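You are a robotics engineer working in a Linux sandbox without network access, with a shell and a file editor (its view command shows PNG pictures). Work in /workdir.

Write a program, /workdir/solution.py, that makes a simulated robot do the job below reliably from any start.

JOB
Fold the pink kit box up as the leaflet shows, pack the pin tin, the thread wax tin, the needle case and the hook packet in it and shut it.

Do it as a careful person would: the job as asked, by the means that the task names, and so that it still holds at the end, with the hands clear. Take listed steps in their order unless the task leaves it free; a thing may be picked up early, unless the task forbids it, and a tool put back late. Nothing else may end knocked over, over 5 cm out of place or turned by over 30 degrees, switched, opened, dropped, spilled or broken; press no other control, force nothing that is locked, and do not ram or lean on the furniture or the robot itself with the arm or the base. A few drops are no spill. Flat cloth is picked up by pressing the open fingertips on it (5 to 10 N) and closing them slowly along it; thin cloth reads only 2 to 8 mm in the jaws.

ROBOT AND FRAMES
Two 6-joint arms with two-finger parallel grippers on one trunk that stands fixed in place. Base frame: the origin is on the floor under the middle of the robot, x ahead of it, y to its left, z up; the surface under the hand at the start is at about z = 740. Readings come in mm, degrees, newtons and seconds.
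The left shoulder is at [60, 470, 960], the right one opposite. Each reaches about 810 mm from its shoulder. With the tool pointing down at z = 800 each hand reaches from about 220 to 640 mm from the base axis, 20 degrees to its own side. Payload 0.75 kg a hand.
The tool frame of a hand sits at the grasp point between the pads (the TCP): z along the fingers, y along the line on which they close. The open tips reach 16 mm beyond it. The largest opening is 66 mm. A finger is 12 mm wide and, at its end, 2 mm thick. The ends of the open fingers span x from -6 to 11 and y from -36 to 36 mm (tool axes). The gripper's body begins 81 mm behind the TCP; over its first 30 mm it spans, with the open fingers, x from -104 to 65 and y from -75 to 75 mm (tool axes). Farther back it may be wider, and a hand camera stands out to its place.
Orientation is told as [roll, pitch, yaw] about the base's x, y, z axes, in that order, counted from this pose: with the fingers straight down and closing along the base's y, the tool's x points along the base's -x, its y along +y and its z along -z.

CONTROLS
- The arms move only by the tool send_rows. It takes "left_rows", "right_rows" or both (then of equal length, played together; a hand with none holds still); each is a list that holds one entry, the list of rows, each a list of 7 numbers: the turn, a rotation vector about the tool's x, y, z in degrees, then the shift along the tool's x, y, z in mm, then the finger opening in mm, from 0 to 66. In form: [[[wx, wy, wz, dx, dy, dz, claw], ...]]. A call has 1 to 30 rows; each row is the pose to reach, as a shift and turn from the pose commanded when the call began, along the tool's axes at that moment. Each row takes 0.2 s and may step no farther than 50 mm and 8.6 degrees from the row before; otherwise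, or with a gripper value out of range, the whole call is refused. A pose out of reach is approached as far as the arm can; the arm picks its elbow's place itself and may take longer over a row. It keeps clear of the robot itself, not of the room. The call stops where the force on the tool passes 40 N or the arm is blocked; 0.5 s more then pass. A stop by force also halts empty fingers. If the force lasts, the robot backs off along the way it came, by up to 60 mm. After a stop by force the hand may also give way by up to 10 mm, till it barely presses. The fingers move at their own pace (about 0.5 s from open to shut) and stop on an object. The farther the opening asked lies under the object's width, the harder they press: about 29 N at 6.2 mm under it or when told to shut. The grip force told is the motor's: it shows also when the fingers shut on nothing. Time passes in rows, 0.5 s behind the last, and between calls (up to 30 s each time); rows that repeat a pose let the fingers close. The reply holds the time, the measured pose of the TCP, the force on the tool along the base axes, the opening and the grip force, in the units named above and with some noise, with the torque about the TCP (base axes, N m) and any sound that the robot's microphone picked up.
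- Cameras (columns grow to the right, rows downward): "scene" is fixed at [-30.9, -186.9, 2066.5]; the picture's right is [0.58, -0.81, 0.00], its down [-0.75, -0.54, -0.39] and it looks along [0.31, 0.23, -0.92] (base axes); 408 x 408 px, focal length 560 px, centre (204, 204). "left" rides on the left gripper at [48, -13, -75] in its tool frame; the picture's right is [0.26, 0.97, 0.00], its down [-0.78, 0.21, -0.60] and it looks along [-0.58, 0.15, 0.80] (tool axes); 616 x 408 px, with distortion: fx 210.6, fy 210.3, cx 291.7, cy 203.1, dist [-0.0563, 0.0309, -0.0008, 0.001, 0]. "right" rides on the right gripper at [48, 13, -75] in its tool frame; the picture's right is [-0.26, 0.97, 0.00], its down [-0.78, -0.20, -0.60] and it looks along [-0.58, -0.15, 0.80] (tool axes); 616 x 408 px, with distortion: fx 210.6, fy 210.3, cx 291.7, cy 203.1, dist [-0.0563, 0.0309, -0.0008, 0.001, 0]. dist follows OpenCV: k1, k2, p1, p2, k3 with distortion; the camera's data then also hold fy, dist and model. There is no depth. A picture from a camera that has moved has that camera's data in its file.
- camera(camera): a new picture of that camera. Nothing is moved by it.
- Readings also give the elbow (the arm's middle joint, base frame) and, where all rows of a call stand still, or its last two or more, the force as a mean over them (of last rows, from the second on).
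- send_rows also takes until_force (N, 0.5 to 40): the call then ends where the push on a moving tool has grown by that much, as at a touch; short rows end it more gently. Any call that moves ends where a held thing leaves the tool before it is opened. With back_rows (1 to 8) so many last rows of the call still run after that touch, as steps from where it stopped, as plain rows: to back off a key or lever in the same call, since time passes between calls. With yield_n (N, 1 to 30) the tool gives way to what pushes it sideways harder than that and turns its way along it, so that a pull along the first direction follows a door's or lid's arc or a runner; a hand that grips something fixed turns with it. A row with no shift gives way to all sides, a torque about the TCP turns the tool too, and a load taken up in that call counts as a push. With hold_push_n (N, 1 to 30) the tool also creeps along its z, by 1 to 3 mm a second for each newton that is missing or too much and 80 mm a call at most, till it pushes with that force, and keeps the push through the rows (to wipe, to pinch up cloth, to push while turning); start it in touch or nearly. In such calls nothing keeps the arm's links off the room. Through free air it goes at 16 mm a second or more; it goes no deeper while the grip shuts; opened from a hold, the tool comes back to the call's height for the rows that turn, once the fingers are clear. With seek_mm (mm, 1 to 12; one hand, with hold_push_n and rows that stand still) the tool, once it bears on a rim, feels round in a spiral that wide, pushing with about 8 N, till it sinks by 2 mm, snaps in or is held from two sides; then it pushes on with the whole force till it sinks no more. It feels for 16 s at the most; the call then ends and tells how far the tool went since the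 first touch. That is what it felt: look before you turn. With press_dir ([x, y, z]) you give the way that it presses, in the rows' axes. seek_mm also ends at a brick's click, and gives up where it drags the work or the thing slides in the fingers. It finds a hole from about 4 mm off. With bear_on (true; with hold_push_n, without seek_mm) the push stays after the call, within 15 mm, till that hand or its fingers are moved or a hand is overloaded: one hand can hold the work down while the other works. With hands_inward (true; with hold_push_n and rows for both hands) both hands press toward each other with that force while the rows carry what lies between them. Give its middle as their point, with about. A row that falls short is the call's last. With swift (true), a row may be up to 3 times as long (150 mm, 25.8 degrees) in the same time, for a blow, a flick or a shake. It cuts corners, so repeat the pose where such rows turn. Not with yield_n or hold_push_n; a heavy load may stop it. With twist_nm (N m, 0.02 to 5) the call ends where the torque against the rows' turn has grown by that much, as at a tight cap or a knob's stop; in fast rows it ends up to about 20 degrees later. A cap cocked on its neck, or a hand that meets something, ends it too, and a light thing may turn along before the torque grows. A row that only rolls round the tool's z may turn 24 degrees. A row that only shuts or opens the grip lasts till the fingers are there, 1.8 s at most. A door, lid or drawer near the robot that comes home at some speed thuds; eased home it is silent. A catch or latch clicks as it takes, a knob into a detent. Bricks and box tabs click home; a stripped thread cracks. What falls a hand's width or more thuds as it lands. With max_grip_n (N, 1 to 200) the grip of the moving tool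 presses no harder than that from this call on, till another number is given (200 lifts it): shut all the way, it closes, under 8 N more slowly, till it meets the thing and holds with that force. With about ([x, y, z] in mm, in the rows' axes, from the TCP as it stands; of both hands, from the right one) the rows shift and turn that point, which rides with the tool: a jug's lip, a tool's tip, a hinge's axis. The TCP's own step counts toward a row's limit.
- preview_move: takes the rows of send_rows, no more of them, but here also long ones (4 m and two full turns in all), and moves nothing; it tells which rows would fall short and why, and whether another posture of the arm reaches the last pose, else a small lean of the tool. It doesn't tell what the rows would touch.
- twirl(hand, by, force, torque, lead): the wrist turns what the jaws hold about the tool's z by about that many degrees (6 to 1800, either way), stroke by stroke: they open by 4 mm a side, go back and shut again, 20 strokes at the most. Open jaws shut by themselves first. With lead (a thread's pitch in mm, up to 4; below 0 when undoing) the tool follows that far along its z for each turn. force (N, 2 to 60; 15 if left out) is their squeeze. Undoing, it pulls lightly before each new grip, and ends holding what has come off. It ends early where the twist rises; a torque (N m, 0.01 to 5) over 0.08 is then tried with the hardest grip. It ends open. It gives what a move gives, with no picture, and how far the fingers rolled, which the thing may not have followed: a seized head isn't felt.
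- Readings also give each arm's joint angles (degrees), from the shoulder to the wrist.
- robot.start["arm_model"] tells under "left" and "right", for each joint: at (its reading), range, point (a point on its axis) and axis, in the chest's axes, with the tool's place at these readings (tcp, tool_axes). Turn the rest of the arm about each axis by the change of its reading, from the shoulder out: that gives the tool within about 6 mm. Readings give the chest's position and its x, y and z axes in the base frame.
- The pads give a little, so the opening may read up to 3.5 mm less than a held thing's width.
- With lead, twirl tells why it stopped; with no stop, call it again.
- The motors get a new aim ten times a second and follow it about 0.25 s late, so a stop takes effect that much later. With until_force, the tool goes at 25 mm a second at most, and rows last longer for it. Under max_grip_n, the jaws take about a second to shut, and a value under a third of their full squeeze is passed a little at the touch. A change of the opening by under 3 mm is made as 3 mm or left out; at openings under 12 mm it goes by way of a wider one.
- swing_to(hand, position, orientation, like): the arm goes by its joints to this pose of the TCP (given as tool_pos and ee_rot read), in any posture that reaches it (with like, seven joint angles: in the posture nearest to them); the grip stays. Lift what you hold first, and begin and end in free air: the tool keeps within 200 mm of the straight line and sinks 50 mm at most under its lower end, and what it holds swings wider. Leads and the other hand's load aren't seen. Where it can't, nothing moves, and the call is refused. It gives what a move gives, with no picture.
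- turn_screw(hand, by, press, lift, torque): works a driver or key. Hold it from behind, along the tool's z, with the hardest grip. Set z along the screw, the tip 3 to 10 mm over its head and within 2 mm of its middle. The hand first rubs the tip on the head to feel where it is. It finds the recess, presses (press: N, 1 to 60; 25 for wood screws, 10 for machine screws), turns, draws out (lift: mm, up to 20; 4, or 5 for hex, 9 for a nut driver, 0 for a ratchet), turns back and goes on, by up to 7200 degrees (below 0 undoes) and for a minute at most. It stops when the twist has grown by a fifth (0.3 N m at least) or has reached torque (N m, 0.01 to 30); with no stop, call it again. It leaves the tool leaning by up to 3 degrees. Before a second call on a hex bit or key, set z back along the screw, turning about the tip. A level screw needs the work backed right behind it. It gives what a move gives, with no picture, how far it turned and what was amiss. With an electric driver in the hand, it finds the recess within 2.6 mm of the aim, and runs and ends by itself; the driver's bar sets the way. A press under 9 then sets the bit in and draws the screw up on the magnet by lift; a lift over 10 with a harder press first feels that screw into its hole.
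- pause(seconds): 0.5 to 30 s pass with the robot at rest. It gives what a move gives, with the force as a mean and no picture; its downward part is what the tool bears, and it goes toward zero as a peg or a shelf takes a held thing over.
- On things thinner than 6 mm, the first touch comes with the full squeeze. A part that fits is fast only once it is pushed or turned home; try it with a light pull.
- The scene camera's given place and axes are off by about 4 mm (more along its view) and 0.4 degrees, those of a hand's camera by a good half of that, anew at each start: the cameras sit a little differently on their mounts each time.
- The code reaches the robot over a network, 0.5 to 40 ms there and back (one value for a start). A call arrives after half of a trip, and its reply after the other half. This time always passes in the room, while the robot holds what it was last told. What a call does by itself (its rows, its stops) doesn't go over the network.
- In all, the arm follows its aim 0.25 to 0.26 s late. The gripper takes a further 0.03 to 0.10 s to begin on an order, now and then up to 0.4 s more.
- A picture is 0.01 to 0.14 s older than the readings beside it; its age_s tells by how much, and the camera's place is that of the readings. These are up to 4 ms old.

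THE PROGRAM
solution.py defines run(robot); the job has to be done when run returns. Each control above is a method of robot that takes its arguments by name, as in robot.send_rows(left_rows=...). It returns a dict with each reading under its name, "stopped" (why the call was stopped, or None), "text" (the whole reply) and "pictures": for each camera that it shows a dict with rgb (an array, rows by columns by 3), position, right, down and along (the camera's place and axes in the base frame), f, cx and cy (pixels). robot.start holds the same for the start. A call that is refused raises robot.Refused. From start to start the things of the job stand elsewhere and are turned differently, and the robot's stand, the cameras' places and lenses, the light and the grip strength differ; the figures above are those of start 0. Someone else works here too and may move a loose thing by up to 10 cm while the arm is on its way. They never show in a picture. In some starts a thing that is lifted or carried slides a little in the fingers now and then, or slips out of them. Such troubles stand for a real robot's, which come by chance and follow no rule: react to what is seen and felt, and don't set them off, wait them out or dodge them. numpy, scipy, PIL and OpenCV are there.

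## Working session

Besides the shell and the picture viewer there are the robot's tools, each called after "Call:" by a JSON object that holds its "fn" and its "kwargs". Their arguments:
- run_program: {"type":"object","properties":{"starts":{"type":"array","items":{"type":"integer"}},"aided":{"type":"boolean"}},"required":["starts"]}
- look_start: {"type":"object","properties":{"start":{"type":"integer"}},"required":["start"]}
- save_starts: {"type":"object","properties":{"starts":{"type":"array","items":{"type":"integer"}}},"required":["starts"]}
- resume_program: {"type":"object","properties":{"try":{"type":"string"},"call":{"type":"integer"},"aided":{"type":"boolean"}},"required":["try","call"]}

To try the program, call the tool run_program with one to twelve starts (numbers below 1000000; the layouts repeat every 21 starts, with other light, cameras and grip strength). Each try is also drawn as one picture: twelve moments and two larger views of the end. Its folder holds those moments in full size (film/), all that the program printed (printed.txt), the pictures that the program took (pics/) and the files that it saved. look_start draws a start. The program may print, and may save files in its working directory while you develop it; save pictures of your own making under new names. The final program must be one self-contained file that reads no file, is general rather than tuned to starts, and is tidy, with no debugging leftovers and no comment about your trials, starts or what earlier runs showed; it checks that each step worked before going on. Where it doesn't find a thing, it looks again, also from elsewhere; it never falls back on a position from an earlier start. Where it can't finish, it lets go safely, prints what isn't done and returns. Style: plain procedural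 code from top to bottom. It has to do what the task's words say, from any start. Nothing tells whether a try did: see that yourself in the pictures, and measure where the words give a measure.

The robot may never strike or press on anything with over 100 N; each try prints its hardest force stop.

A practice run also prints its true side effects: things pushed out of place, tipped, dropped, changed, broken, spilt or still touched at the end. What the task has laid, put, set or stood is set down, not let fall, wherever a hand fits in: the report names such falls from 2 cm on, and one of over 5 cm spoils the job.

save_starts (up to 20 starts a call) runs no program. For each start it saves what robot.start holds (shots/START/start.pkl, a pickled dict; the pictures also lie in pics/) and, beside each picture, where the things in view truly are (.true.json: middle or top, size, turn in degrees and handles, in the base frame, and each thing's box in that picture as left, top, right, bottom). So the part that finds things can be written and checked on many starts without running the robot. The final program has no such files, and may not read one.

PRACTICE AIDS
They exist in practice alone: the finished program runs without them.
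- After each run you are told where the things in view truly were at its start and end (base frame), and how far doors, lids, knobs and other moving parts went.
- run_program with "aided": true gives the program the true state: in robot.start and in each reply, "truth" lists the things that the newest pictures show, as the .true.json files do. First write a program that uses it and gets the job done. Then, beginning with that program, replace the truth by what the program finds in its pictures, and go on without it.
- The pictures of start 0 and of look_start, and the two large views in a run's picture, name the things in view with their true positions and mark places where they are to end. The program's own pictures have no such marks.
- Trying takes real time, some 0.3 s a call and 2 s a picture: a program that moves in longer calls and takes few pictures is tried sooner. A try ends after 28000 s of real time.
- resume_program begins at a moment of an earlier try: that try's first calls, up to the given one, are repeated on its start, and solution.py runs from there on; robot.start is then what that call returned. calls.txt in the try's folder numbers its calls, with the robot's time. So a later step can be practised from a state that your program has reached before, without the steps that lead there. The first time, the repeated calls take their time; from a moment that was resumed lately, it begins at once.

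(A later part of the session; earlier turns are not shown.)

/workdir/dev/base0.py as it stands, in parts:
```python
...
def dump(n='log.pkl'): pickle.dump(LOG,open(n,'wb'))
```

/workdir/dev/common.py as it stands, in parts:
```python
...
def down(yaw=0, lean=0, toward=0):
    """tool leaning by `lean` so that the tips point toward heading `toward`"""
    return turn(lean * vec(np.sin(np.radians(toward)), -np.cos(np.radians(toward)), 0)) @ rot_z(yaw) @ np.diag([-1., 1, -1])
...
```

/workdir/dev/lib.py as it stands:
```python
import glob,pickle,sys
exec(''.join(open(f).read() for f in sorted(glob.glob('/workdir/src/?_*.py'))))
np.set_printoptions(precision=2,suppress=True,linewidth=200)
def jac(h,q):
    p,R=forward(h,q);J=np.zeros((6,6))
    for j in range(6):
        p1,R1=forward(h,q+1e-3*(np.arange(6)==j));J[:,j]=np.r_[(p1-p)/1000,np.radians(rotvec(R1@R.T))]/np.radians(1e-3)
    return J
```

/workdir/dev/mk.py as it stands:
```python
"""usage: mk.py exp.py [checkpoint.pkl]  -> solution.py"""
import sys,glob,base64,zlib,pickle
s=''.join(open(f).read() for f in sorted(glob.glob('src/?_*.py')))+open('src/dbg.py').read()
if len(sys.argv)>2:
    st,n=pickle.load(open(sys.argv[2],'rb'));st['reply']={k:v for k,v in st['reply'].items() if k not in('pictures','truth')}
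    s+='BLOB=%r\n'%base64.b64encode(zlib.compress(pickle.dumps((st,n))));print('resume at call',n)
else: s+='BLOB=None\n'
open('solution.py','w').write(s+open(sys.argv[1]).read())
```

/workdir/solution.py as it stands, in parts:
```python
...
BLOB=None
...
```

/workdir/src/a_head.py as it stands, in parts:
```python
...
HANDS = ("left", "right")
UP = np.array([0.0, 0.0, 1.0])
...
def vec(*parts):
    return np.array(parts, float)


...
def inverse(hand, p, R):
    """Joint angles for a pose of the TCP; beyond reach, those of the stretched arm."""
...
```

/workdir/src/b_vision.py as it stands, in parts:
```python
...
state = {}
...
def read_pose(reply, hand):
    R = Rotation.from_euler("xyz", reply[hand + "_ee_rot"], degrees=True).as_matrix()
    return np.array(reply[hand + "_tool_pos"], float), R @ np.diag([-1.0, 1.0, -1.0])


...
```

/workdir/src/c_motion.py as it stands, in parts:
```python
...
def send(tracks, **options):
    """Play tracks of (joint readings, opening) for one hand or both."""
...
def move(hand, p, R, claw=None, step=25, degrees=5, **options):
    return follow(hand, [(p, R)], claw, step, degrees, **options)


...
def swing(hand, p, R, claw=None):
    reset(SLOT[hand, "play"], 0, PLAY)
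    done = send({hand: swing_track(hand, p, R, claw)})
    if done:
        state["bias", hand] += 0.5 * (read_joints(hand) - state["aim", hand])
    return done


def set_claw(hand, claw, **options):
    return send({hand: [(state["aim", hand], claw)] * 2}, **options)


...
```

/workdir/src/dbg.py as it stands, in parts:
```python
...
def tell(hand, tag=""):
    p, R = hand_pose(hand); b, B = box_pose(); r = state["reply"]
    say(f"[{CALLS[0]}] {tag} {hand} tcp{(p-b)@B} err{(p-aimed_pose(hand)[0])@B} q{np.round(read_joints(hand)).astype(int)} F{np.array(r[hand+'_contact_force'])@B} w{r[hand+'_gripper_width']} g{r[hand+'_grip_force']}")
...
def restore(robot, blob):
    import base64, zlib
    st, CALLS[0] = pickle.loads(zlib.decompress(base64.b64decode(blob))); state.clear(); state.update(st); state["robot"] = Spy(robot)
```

View /workdir/view/a.png

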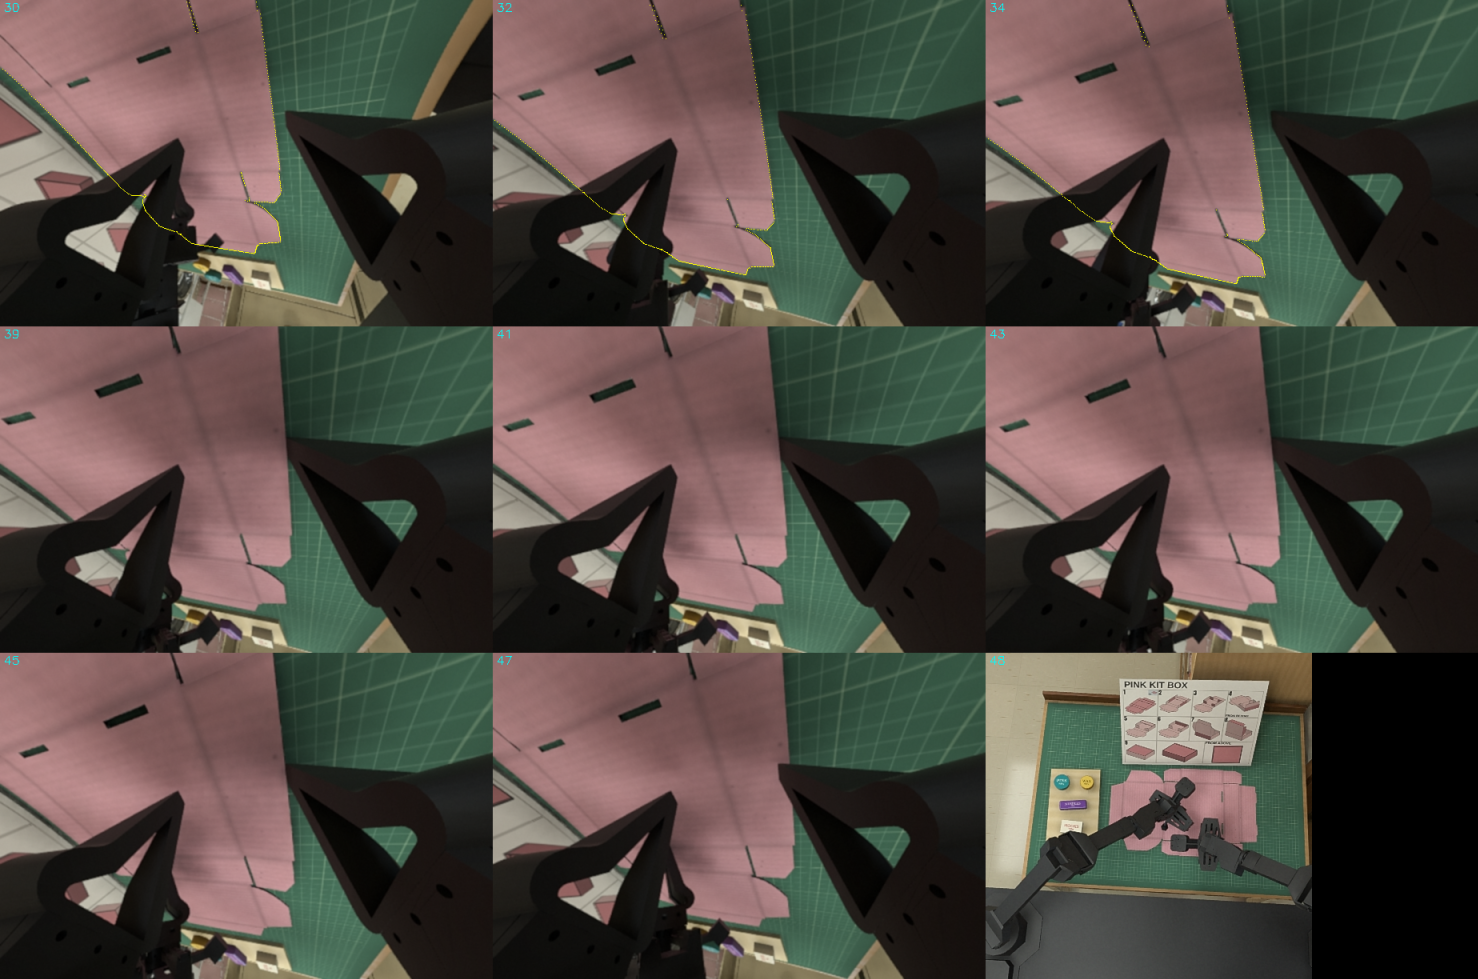

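```bash
cd /workdir; cat >> dev/mk.py <<'E'
E
cat dev/common.py > dev/e.py; cat >> dev/e.py <<'E'
def run(robot):
    restore(robot, BLOB); D = []
    def rec(h):
        r = state["reply"] = robot.pause(seconds=.5); D.append((h, state["command", h], read_pose(r, h), r[h + "_contact_force"], r[h + "_moment"]))
    for h, P, R, c in (("right", vec(330, -330, 740), down(0, 40, 30), 0), ("left", vec(270, 150, 740), down(0, 0, 0), 66)):
        p = P - R @ vec(0, 0, 16)
        swing(h, p + 60 * UP, R, c); move(h, p + 5 * UP, R, step=10); move(h, p - 18 * UP, R, step=5); rec(h)
        q0 = state["aim", h].copy()
        for j, a in ((0, 2.5), (3, 5), (4, 2.5), (5, 5), (2, 1), (1, .7)):
            for k in (.5, 1, .5, 0, -.5, -1, -.5, 0):
                send({h: [(q0 + k * a * (np.arange(6) == j), c)] * 2}); rec(h)
        move(h, p + 100 * UP, R)
    pickle.dump(D, open("stiff.pkl", "wb"))
E
python3 dev/mk.py dev/e.py runs/008_start9/cp_cal.pkl
cat > dev/stiff.py <<'E'
exec(open('dev/lib.py').read())
D=pickle.load(open(sorted(glob.glob('runs/*/stiff.pkl'))[-1],'rb'))
for h in HANDS:
    d=[x for x in D if x[0]==h]
    C=np.array([inverse(h,*x[1]) for x in d]);Q=np.array([inverse(h,*x[2]) for x in d]);T=np.array([jac(h,q).T@np.r_[x[3],x[4]] for x,q in zip(d,Q)])
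    for n,j in enumerate((0,3,4,5,2,1)):
        s=slice(n*8,n*8+9);print(h,j,'E',(Q-C)[s,j],'T',T[s,j],'K',np.polyfit((Q-C)[s,j],T[s,j],1)[0]*57.3,'dq',np.ptp(Q[s,j]).round(2))
E
```

```text
resume at call 25
```

Call:
{"fn": "resume_program", "kwargs": {"try": "008_start9", "call": 25, "aided": true}}

```text
start 9: the program ran to its end; ended at 250 s after 202 calls; force stops 2, the hardest at 72 N; side effects: none; picture: runs/009_start9/film.png
truly, at the start (base frame, mm): pink kit box middle [448.0, -71.0, 741.0], turned 0.0 degrees; pin tin middle [528.0, 374.0, 757.0], turned -88.0 degrees; pink kit box inside top [448.0, -69.0, 743.0], turned 0.0 degrees; thread wax tin middle [532.0, 294.0, 757.0], turned -88.0 degrees; needle case middle [455.0, 331.0, 757.0], turned -84.0 degrees; hook packet middle [382.0, 328.0, 757.0], turned -93.0 degrees; notions board middle [460.0, 331.0, 744.0], turned -88.0 degrees; pink kit box left side middle [328.0, -71.0, 741.0], turned to 0.0 degrees (shut 90.0, open 0.0); pink kit box left back ear middle [328.0, 25.0, 741.0], turned to 0.0 degrees (shut 90.0, open 0.0); pink kit box lid flap middle [449.0, 201.0, 741.0], turned to 0.0 degrees (shut 90.0, open 0.0); pink kit box left lid wing middle [339.0, 119.0, 741.0], turned to 0.0 degrees (shut 90.0, open 0.0); pink kit box left front ear middle [328.0, -168.0, 741.0], turned to -0.0 degrees (shut 90.0, open 0.0); pink kit box back wall middle [449.0, 25.0, 741.0], turned to -0.0 degrees (shut 90.0, open 0.0); pink kit box lid middle [449.0, 115.0, 741.0], turned to 0.0 degrees (shut 90.0, open 0.0); pink kit box front wall middle [448.0, -167.0, 741.0], turned to -0.0 degrees (shut 90.0, open 0.0); pink kit box wall top middle [448.0, -194.0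, 741.0], turned to -0.0 degrees (shut 90.0, open 0.0)
truly, at the end (base frame, mm): pink kit box middle [448.0, -71.0, 741.0], turned 0.0 degrees; pin tin middle [528.0, 374.0, 757.0], turned -88.0 degrees; pink kit box inside top [448.0, -69.0, 743.0], turned 0.0 degrees; thread wax tin middle [532.0, 294.0, 757.0], turned -88.0 degrees; needle case middle [455.0, 331.0, 757.0], turned -84.0 degrees; hook packet middle [382.0, 328.0, 757.0], turned -93.0 degrees; pink kit box left lid wing middle [339.0, 119.0, 741.0], turned to 0.0 degrees (shut 90.0, open 0.0); pink kit box left back ear middle [328.0, 25.0, 741.0], turned to 0.0 degrees (shut 90.0, open 0.0); pink kit box inner wall middle [448.0, -221.0, 741.0], turned to 0.0 degrees (shut 90.0, open 0.0); pink kit box left front ear middle [328.0, -168.0, 741.0], turned to -0.0 degrees (shut 90.0, open 0.0); pink kit box lid middle [449.0, 115.0, 741.0], turned to 0.0 degrees (shut 90.0, open 0.0); pink kit box wall top middle [448.0, -194.0, 741.0], turned to -0.0 degrees (shut 90.0, open 0.0); pink kit box lid flap middle [449.0, 201.0, 741.0], turned to 0.0 degrees (shut 90.0, open 0.0); pink kit box front wall middle [448.0, -167.0, 741.0], turned to -0.0 degrees (shut 90.0, open 0.0); pink kit box back wall middle [449.0, 25.0, 741.0], turned to -0.0 degrees (shut 90.0, open 0.0); pink kit box left side middle [328.0, -71.0, 741.0], turned to 0.0 degrees (shut 90.0, open 0.0)
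truly, parts that move: pink kit box left side turns from 90 (shut) to 0 (open) degrees: 0 at the start, 0 to 0 on the way, 0 at the end; pink kit box left back ear turns from 90 (shut) to 0 (open) degrees: 0 at the start, 0 to 0 on the way, 0 at the end; pink kit box lid flap turns from 90 (shut) to 0 (open) degrees: 0 at the start, 0 to 0 on the way, 0 at the end; pink kit box left lid wing turns from 90 (shut) to 0 (open) degrees: 0 at the start, 0 to 0 on the way, 0 at the end; pink kit box left front ear turns from 90 (shut) to 0 (open) degrees: -0 at the start, -0 to -0 on the way, -0 at the end; pink kit box back wall turns from 90 (shut) to 0 (open) degrees: -0 at the start, -0 to -0 on the way, -0 at the end; pink kit box lid turns from 90 (shut) to 0 (open) degrees: 0 at the start, 0 to 0 on the way, 0 at the end; pink kit box front wall turns from 90 (shut) to 0 (open) degrees: -0 at the start, -0 to -0 on the way, -0 at the end
```

```bash
cd /workdir; ls runs | tail -1; cat $(ls -d runs/* | tail -1)/dbg.txt | cut -c1-200; python3 dev/stiff.py
```

```text
009_start9
  [28] stopped in row 3 (right hand): the force on the tool passed its limit at 72 N (the readings are from after the stop); the commanded pose is now the measured one
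  [38] right hand out of reach, approached as far as the arm can: row 1 (row 1: joint 4 at its end (1 is at the shoulder); short by 3.0 mm and 3.0 degrees)
  [80] stopped in row 5 (left hand): the force on the tool passed its limit at 44 N (the readings are from after the stop); the commanded pose is now the measured one
left 0 E [-0.04 -0.25 -0.22  0.09  0.16  0.15  0.04 -0.29 -0.28] T [-0.15 -0.08 -0.05  0.08  0.29  0.23  0.31 -0.19 -0.06] K 47.56229687680673 dq 4.98
left 3 E [-0.14 -0.76 -1.07  0.07  0.02  0.04  0.14 -0.27 -0.44] T [-0.08 -0.83 -1.04 -0.05  0.    0.13  0.41 -0.14 -0.09] K 59.47854918266882 dq 9.19
left 4 E [-0.16 -0.14 -0.71  0.02  0.34  0.44  0.89 -0.61 -0.33] T [ 0.12 -0.59 -1.44  0.09  0.53  0.49  1.13 -1.05 -0.01] K 83.98075287702832 dq 3.94
left 5 E [ 0.33  0.42  0.24  0.21  0.42  0.49  0.24 -0.55 -0.1 ] T [-0.04  0.06  0.03 -0.05 -0.04 -0.03 -0.04 -0.04 -0.06] K 2.4830584081223193 dq 10.4
left 2 E [ 0.14 -0.56 -0.46  0.57  0.44  0.27  0.16 -0.17 -0.19] T [-0.12 -4.45 -3.5   2.2   2.49  3.05  1.42 -0.78 -1.63] K 372.8295701828833 dq 2.14
left 1 E [-0.31 -1.38 -1.72  0.36  0.66  0.99  1.27 -0.85 -1.08] T [-1.22 -3.56 -6.04 -0.25 -0.14  0.99  2.09 -1.15 -2.42] K 120.54131256561507 dq 0.17
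right 0 E [-0.07 -0.92 -0.58  0.53  0.6  -0.15  0.37 -0.52 -1.22] T [ 0.19 -2.02 -0.25  1.31  2.37  1.62  2.51 -0.09 -1.48] K 130.29410803072943 dq 4.29
right 3 E [  0.25  -2.33 355.13  -5.1   -5.67  -5.17  -5.22  -4.96  -4.59] T [ 0.7  -0.25 -0.11 -0.2  -0.21  0.04 -0.24 -0.22  0.03] K -0.008685399604386206 dq 10.8
right 4 E [-0.63 -1.55 -1.38 -0.81 -0.72  0.23  0.46 -0.72 -0.72] T [ 0.19 -0.06 -0.12 -0.02  0.2   0.5   1.33  0.99  1.12] K 32.269044820241376 dq 3.7
right 5 E [0.7  0.42 0.32 0.69 1.04 0.87 1.23 0.86 0.41] T [ 0.06 -0.09 -0.06 -0.03  0.1  -0.09  0.09  0.07 -0.09] K 11.472053448210138 dq 9.49
right 2 E [-0.35 -0.74 -0.71  0.3  -0.06 -0.14 -0.07 -0.81 -0.81] T [ 0.35 -2.27 -3.27  5.97  1.88  0.58  1.43 -2.35 -1.26] K 375.4122396130145 dq 2.13
right 1 E [-0.41 -1.1  -1.25  0.55  0.78  1.06  1.13 -0.43 -0.75] T [-0.25 -2.74 -4.8   0.27  1.77  2.56  2.98 -3.02 -2.54] K 161.5049857084538 dq 0.79
```

```bash
cd /workdir; ls . src dev runs; python3 - <<'E'
exec(open('dev/lib.py').read())
D=pickle.load(open('runs/009_start9/stiff.pkl','rb'))
for h in HANDS:
    d=[x for x in D if x[0]==h]
    print(h,'q',inverse(h,*d[0][2]),'pos',d[0][2][0],'F',d[0][3],'z range',np.ptp([x[2][0][2] for x in d]))
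E
sed -n '26,30p;76,82p' runs/009_start9/calls.txt
```

```text
.:
dev
pics
runs
shots
solution.py
src
start0
view

dev:
base0.py
cal0.py
cal1.py
common.py
e.py
kin.py
lib.py
mk.py
rect.py
servo.py
sheet.py
stiff.py
v0.py

runs:
002_start0
003_start9
004_start9
005_start9
006_start9
007_start3
007_start9
008_start9
009_start9

src:
a_head.py
b_vision.py
c_motion.py
dbg.py
left q [ 56.93  29.89 112.08  -2.19  37.54  58.56] pos [275.5 147.6 754.5] F [0.5, 0.2, 0.5] z range 6.899999999999977
right q [  26.46   24.94  157.65  174.88   40.03 -149.61] pos [ 312.6 -331.5  748.7] F [-4.0, -1.8, 0.4] z range 6.199999999999932
26 52.9 s send_rows
27 54.6 s send_rows
28 55.6 s send_rows
29 56.6 s pause
30 57.5 s send_rows
76 101.4 s send_rows
77 102.4 s pause
78 103.3 s send_rows
79 104.3 s pause
80 105.2 s send_rows
81 106.2 s pause
82 107.2 s send_rows
```

```bash
cd /workdir; cat dev/common.py > dev/e.py; cat >> dev/e.py <<'E'
def run(robot):
    restore(robot, BLOB); D = []
    def rec(h):
        r = state["reply"]; D.append((h, state["command", h], read_pose(r, h), r[h + "_contact_force"], r[h + "_moment"]))
    for h, P, R, c in (("right", vec(520, -310, 740), down(0, 0, 30), 0), ("left", vec(260, 30, 740), down(0, 5, -60), 66)):
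        p = P - R @ vec(0, 0, 16)
        swing(h, p + 60 * UP, R, c); move(h, p + 5 * UP, R, step=10); move(h, p - 14 * UP, R, step=3); set_claw(h, c); rec(h); tell(h)
        q0 = state["aim", h].copy()
        for j, a in ((0, 1.5), (3, 2), (4, 1.2), (5, 4), (2, .6), (1, .7)):
            for k in (.5, 1, .5, 0, -.5, -1, -.5, 0):
                send({h: [(q0 + k * a * (np.arange(6) == j), c)] * 4}); rec(h)
        move(h, p + 100 * UP, R)
    pickle.dump(D, open("stiff.pkl", "wb"))
E
python3 dev/mk.py dev/e.py runs/008_start9/cp_cal.pkl
```

```text
resume at call 25
```

Call:
{"fn": "resume_program", "kwargs": {"try": "008_start9", "call": 25, "aided": true}}

```text
start 9: the program ran to its end; ended at 192 s after 106 calls; force stops 2, the hardest at 40 N; side effects: none; picture: runs/010_start9/film.png
truly, at the start (base frame, mm): pink kit box middle [448.0, -71.0, 741.0], turned 0.0 degrees; pin tin middle [528.0, 374.0, 757.0], turned -88.0 degrees; pink kit box inside top [448.0, -69.0, 743.0], turned 0.0 degrees; thread wax tin middle [532.0, 294.0, 757.0], turned -88.0 degrees; needle case middle [455.0, 331.0, 757.0], turned -84.0 degrees; hook packet middle [382.0, 328.0, 757.0], turned -93.0 degrees; notions board middle [460.0, 331.0, 744.0], turned -88.0 degrees; pink kit box left side middle [328.0, -71.0, 741.0], turned to 0.0 degrees (shut 90.0, open 0.0); pink kit box left back ear middle [328.0, 25.0, 741.0], turned to 0.0 degrees (shut 90.0, open 0.0); pink kit box lid flap middle [449.0, 201.0, 741.0], turned to 0.0 degrees (shut 90.0, open 0.0); pink kit box left lid wing middle [339.0, 119.0, 741.0], turned to 0.0 degrees (shut 90.0, open 0.0); pink kit box left front ear middle [328.0, -168.0, 741.0], turned to -0.0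 degrees (shut 90.0, open 0.0); pink kit box back wall middle [449.0, 25.0, 741.0], turned to -0.0 degrees (shut 90.0, open 0.0); pink kit box lid middle [449.0, 115.0, 741.0], turned to 0.0 degrees (shut 90.0, open 0.0); pink kit box front wall middle [448.0, -167.0, 741.0], turned to -0.0 degrees (shut 90.0, open 0.0); pink kit box wall top middle [448.0, -194.0, 741.0], turned to -0.0 degrees (shut 90.0, open 0.0)
truly, at the end (base frame, mm): pink kit box middle [448.0, -71.0, 741.0], turned 0.0 degrees; pin tin middle [528.0, 374.0, 757.0], turned -88.0 degrees; pink kit box inside top [448.0, -69.0, 743.0], turned 0.0 degrees; thread wax tin middle [532.0, 294.0, 757.0], turned -88.0 degrees; needle case middle [455.0, 331.0, 757.0], turned -84.0 degrees; hook packet middle [382.0, 328.0, 757.0], turned -93.0 degrees; pink kit box left back ear middle [328.0, 25.0, 741.0], turned to 0.0 degrees (shut 90.0, open 0.0); pink kit box left lid wing middle [339.0, 119.0, 741.0], turned to 0.0 degrees (shut 90.0, open 0.0); pink kit box left side middle [328.0, -71.0, 741.0], turned to 0.0 degrees (shut 90.0, open 0.0); pink kit box inner wall middle [448.0, -221.0, 741.0], turned to 0.0 degrees (shut 90.0, open 0.0); pink kit box wall top middle [448.0, -194.0, 741.0], turned to -0.0 degrees (shut 90.0, open 0.0); pink kit box right front ear middle [569.0, -169.0, 741.0], turned to -0.0 degrees (shut 90.0, open 0.0); pink kit box front wall middle [448.0, -167.0, 741.0], turned to -0.0 degrees (shut 90.0, open 0.0); pink kit box back wall middle [449.0, 25.0, 741.0], turned to -0.0 degrees (shut 90.0, open 0.0); pink kit box lid middle [449.0, 115.0, 741.0], turned to 0.0 degrees (shut 90.0, open 0.0); pink kit box left front ear middle [328.0, -168.0, 741.0], turned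 to -0.0 degrees (shut 90.0, open 0.0)
truly, parts that move: pink kit box left side turns from 90 (shut) to 0 (open) degrees: 0 at the start, 0 to 0 on the way, 0 at the end; pink kit box left back ear turns from 90 (shut) to 0 (open) degrees: 0 at the start, 0 to 0 on the way, 0 at the end; pink kit box lid flap turns from 90 (shut) to 0 (open) degrees: 0 at the start, 0 to 0 on the way, 0 at the end; pink kit box left lid wing turns from 90 (shut) to 0 (open) degrees: 0 at the start, 0 to 0 on the way, 0 at the end; pink kit box left front ear turns from 90 (shut) to 0 (open) degrees: -0 at the start, -0 to -0 on the way, -0 at the end; pink kit box back wall turns from 90 (shut) to 0 (open) degrees: -0 at the start, -0 to -0 on the way, -0 at the end; pink kit box lid turns from 90 (shut) to 0 (open) degrees: 0 at the start, 0 to 0 on the way, 0 at the end; pink kit box front wall turns from 90 (shut) to 0 (open) degrees: -0 at the start, -0 to -0 on the way, -0 at the end
```

```bash
cd /workdir; ls runs | tail -1; cat $(ls -d runs/* | tail -1)/dbg.txt | cut -c1-200; python3 dev/stiff.py
```

```text
010_start9
  [28] stopped in row 7 (right hand): the force on the tool passed its limit at 40 N (the readings are from after the stop); the commanded pose is now the measured one
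[29]  right tcp[  82.5 -233.4   16.1] err[-0.  -0.   0.1] q[20 44 83  0 50 19] F[7.6 2.6 2.5] w0.3 g0.8
  [81] stopped in row 7 (left hand): the force on the tool passed its limit at 40 N (the readings are from after the stop); the commanded pose is now the measured one
[82]  left tcp[-181.3  103.7   20.4] err[-0.1  0.   0.1] q[66 40 90 -3 44 68] F[-0.7 -1.2  4.1] w66.1 g0.2
left 0 E [ 0.01 -0.76 -0.38  0.29  0.07  0.11  0.11 -0.17 -0.14] T [ 0.59 -2.04 -1.16  0.14  0.36 -0.33  0.18 -0.49  0.26] K 133.4737423769505 dq 2.75
left 3 E [-0.03  0.03 -0.53  0.32  0.33  0.14  0.14 -0.07  0.25] T [-0.07  0.01 -0.27  0.11  0.07  0.11  0.   -0.18 -0.18] K 21.768545603979103 dq 3.73
left 4 E [-0.12 -0.6  -0.01  0.63  0.35  0.21  0.4  -0.03 -0.3 ] T [ 0.09 -1.29  0.87  1.28  0.44 -0.18  0.59  0.51  0.37] K 80.08873724716601 dq 2.53
left 5 E [ 0.15 -0.6  -0.23  0.02 -0.06  0.04  0.22 -0.27 -0.21] T [ 0.08 -0.09  0.05  0.   -0.02 -0.07 -0.07 -0.04  0.07] K 2.9310457974825077 dq 7.95
left 2 E [-0.23 -0.71 -0.78 -0.23 -0.12 -0.18 -0.03 -0.42 -0.65] T [ 1.36 -3.55 -6.31  2.82  1.57  3.32  3.01 -2.22  0.36] K 595.2852026470774 dq 1.2
left 1 E [-0.03 -1.23 -1.57  0.47  0.84  1.16  1.48 -0.53 -0.88] T [-0.47 -4.28 -6.2  -0.55  1.5   2.06  1.93 -0.83 -4.2 ] K 151.27962621270362 dq 0.11
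right 0 E [ 0.   -0.79 -0.2   0.51  0.69  0.73  0.55 -0.19 -0.15] T [-0.09 -1.25 -0.33  1.3   2.48  1.71  1.06 -0.36 -0.33] K 128.8961556944642 dq 2.48
right 3 E [-0.2  -0.1  -0.43  0.14  0.25  0.17  0.11  0.03 -0.3 ] T [-0.22 -0.14 -0.24  0.1   0.09 -0.03  0.14 -0.04 -0.01] K 25.8930163953287 dq 3.86
right 4 E [ 0.16 -0.43 -0.38  0.07  0.18  0.08  0.3  -0.24 -0.4 ] T [-0.13 -0.86 -0.36  0.29  0.27  0.26  0.6  -0.08 -0.55] K 83.07432134831404 dq 2.26
right 5 E [ 0.01 -0.26 -0.44  0.24  0.12  0.55 -0.01  0.06 -0.06] T [ 0.01 -0.03 -0.06  0.1   0.08  0.06 -0.   -0.04 -0.07] K 9.671970438628565 dq 7.98
right 2 E [ 0.13 -0.57 -0.77  0.37  0.15  0.21  0.28 -0.25 -0.36] T [ 1.4  -4.1  -1.68  2.27  2.66  1.51  1.85 -2.15  0.25] K 280.6478522932148 dq 0.99
right 1 E [-0.1  -1.27 -1.63  0.42  0.7   1.    1.27 -0.74 -1.08] T [-0.52 -6.26 -5.98 -3.   -1.87  0.5   0.01 -3.64 -3.35] K 115.2605578869408 dq 0.27
```

```bash
cd /workdir; ls; ls src dev runs; wc -l src/* dev/*; cat src/a_head.py
```

```text
dev
pics
runs
shots
solution.py
src
start0
view
dev:
base0.py
cal0.py
cal1.py
common.py
e.py
kin.py
lib.py
mk.py
rect.py
servo.py
sheet.py
stiff.py
v0.py

runs:
002_start0
003_start9
004_start9
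005_start9
006_start9
007_start3
007_start9
008_start9
009_start9
010_start9

src:
a_head.py
b_vision.py
c_motion.py
dbg.py
  182 src/a_head.py
  209 src/b_vision.py
  124 src/c_motion.py
   61 src/dbg.py
   55 dev/base0.py
   29 dev/cal0.py
   38 dev/cal1.py
   26 dev/common.py
   39 dev/e.py
   28 dev/kin.py
    8 dev/lib.py
    8 dev/mk.py
   15 dev/rect.py
   14 dev/servo.py
   10 dev/sheet.py
    7 dev/stiff.py
  101 dev/v0.py
  954 total
"""Fold the pink kit box, pack the four notions in it and shut it."""
import cv2
import numpy as np
from scipy.ndimage import map_coordinates
from scipy.spatial import cKDTree
from scipy.spatial.transform import Rotation

TABLE = 740.0
HANDS = ("left", "right")
UP = np.array([0.0, 0.0, 1.0])


class Trouble(Exception):
    """A step did not work and cannot be mended."""


# ---------------------------------------------------------------- geometry

def vec(*parts):
    return np.array(parts, float)


def unit(v):
    return np.asarray(v, float) / np.linalg.norm(v)


def turn(rotvec):
    """Rotation matrix of a rotation vector in degrees."""
    return cv2.Rodrigues(np.radians(np.asarray(rotvec, float)))[0]


def rotvec(R):
    return Rotation.from_matrix(R).as_rotvec(degrees=True)


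def rot_y(deg):
    c, s = np.cos(np.radians(deg)), np.sin(np.radians(deg))
    return np.array([[c, 0, s], [0, 1, 0], [-s, 0, c]])


def rot_z(deg):
    c, s = np.cos(np.radians(deg)), np.sin(np.radians(deg))
    return np.array([[c, -s, 0], [s, c, 0], [0, 0, 1]])


def wrap(deg):
    return (deg + 180) % 360 - 180


def tool_axes(along, closing):
    """Tool axes with the fingers along one direction, closing as near as may be along another."""
    z = unit(along)
    y = unit(closing - z * (z @ closing))
    return np.stack([np.cross(y, z), y, z], 1)


# ---------------------------------------------------------------- the arms

SIDE = {"left": 1, "right": -1}
UPPER_ARM, ELBOW_OFFSET, FOREARM, WRIST = 300.0, 59.55, 300.0, 199.7


def shoulder(hand):
    return vec(60, 470 * SIDE[hand], 960)


def forward(hand, q):
    """Pose of the TCP at the six joint angles q."""
    s = -SIDE[hand]
    upper = rot_z(s * q[0]) @ rot_y(q[1])
    fore = upper @ rot_y(q[2])
    R = fore @ rot_z(s * q[3]) @ rot_y(q[4]) @ rot_z(s * q[5])
    return shoulder(hand) + upper @ vec(ELBOW_OFFSET, 0, UPPER_ARM) + FOREARM * fore[:, 2] + WRIST * R[:, 2], R


def inverse(hand, p, R):
    """Joint angles for a pose of the TCP; beyond reach, those of the stretched arm."""
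    s = -SIDE[hand]
    w = p - WRIST * R[:, 2] - shoulder(hand)
    upper, offset = np.hypot(UPPER_ARM, ELBOW_OFFSET), np.arctan2(ELBOW_OFFSET, UPPER_ARM)
    bend = np.arccos(np.clip((w @ w - upper ** 2 - FOREARM ** 2) / (2 * upper * FOREARM), -1, 1))
    lift = np.arctan2(np.hypot(w[0], w[1]), w[2]) - np.arctan2(FOREARM * np.sin(bend), upper + FOREARM * np.cos(bend))
    waist, lift, elbow = np.degrees([np.arctan2(w[1], w[0]), lift - offset, bend + offset])
    M = (rot_z(waist) @ rot_y(lift + elbow)).T @ R
    roll, pitch, spin = np.degrees([np.arctan2(M[1, 2], M[0, 2]), np.arccos(np.clip(M[2, 2], -1, 1)),
                                    np.arctan2(M[2, 1], -M[2, 0])])
    return vec(s * waist, lift, elbow, s * roll, pitch, s * spin)


def joint_margin(hand, p, R):
    """Degrees by which a pose stays inside the joint ranges and away from the arm's singular postures."""
    q = inverse(hand, p, R)
    return min(68 - q[1], (q[2] - 22) / 2, 170 - q[2], 170 - abs(q[3]), q[4] - 10, 124 - q[4], 172 - abs(q[5]))


# ---------------------------------------------------------------- the blank

CARD = 2.8


def both_halves(half):
    return half + [(-x, y) for x, y in half[::-1]]


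def blank_panels():
    """Each panel's parent, a point of its crease, its direction from the crease and its outline, lying flat.

    The box frame has its origin under the middle of the floor and its y toward the lid."""
    panels = {
        "floor": (None, None, None, both_halves([(96.4, -71.6), (96.4, 71.6)])),
        "front": ("floor", (0, -71.6), (0, -1), both_halves([(96.4, -119.7), (96.4, -71.6)])),
        "rim": ("front", (0, -119.7), (0, -1), both_halves([(94.2, -126.4), (94.6, -119.7)])),
        "inner": ("rim", (0, -126.4), (0, -1), both_halves(
            [(36, -170.9), (37.7, -173.7), (69.8, -173.7), (71.5, -170.9), (91.4, -170.9), (94.2, -126.4)])),
        "back": ("floor", (0, 71.6), (0, 1), both_halves([(96.4, 71.6), (96.4, 119.7)])),
        "lid": ("back", (0, 119.7), (0, 1), both_halves([(92, 119.7), (92, 252.7)])),
        "flap": ("lid", (0, 252.7), (0, 1), both_halves([(87.8, 252.7), (76.3, 292.2)]))}
    pairs = {
        "side": ("floor", (96.4, 0), (1, 0), [(96.4, -68.3), (144.4, -68.3), (144.4, 68.3), (96.4, 68.3)]),
        "front ear": ("side", (0, -68.3), (0, -1),
                      [(99.7, -126.6), (133, -126.6), (142.9, -106.7), (142.9, -68.3), (99.7, -68.3)]),
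        "back ear": ("side", (0, 68.3), (0, 1),
                     [(99.7, 68.3), (142.9, 68.3), (142.9, 103.3), (133, 122.6), (99.7, 122.6)]),
        "wing": ("lid", (92, 0), (1, 0),
                 [(92, 124.3), (102, 127.5), (109.5, 132.7), (116, 140), (132.2, 171), (132.2, 229.6), (92, 245.8)])}
    for s in (-1, 1):
        for name, (parent, crease, way, outline) in pairs.items():
            panels[name, s] = ((parent, s) if parent in pairs else parent, (s * crease[0], crease[1]),
                               (s * way[0], way[1]), [(s * x, y) for x, y in outline][::s])
    return panels


PANELS = blank_panels()
NAMES = list(PANELS)
INDEX = {name: i for i, name in enumerate(NAMES)}


def blank_samples():
    """A map of the flat blank (half millimetres), and points with tangents along every panel's outline."""
    layout = np.full((1000, 640), -1, np.int16)
    rows = []
    for i, name in enumerate(NAMES):
        outline = np.array(PANELS[name][3], float)
        cv2.fillPoly(layout, [np.round((outline + [160, 190]) * 32).astype(np.int32)], i, shift=4)
        for a, b in zip(outline, np.roll(outline, -1, 0)):
            n = max(1, int(np.linalg.norm(b - a) / 2))
            rows += [(i, *(a + (b - a) * (k + 0.5) / n), 0, *unit(b - a), 0) for k in range(n)]
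    rows = np.array(rows)
    return layout, rows[:, 0].astype(int), rows[:, 1:4], rows[:, 4:7]


def carried_by(name):
    return [] if name == "floor" else [name] + carried_by(PANELS[name][0])


LAYOUT, EDGE_PANEL, EDGE_POINT, EDGE_TANGENT = blank_samples()
MOVED_BY = np.array([[crease in carried_by(name) for crease in NAMES] for name in NAMES])


def panel_frames(angles):
    """For each panel the turn and shift that take it from the flat blank to its place in the box frame."""
    R, t = np.zeros((len(NAMES), 3, 3)), np.zeros((len(NAMES), 3))
    R[0], t[0] = np.eye(3), UP * CARD / 2
    for i in range(1, len(NAMES)):
        parent, crease, way, _ = PANELS[NAMES[i]]
        j, fold, c = INDEX[parent], turn(vec(way[1], -way[0], 0) * angles[i]), vec(*crease, 0)
        R[i], t[i] = R[j] @ fold, t[j] + R[j] @ (c - fold @ c)
    return R, t


def cast(frames, origin, rays):
    """How far along each ray it first meets the card (inf where it does not)."""
    depth = np.full(len(rays), np.inf)
    for i, (R, t) in enumerate(zip(*frames)):
        o, d = (origin - t) @ R, rays @ R
        for face in (-CARD / 2, CARD / 2):
            k = (face - o[2]) / np.where(abs(d[:, 2]) < 1e-9, 1e-9, d[:, 2])
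            col = np.clip((o[0] + k * d[:, 0] + 160) * 2 + 0.5, 0, 639).astype(int)
            row = np.clip((o[1] + k * d[:, 1] + 190) * 2 + 0.5, 0, 999).astype(int)
            depth = np.where((LAYOUT[row, col] == i) & (k > 0), np.minimum(depth, k), depth)
    return depth
```

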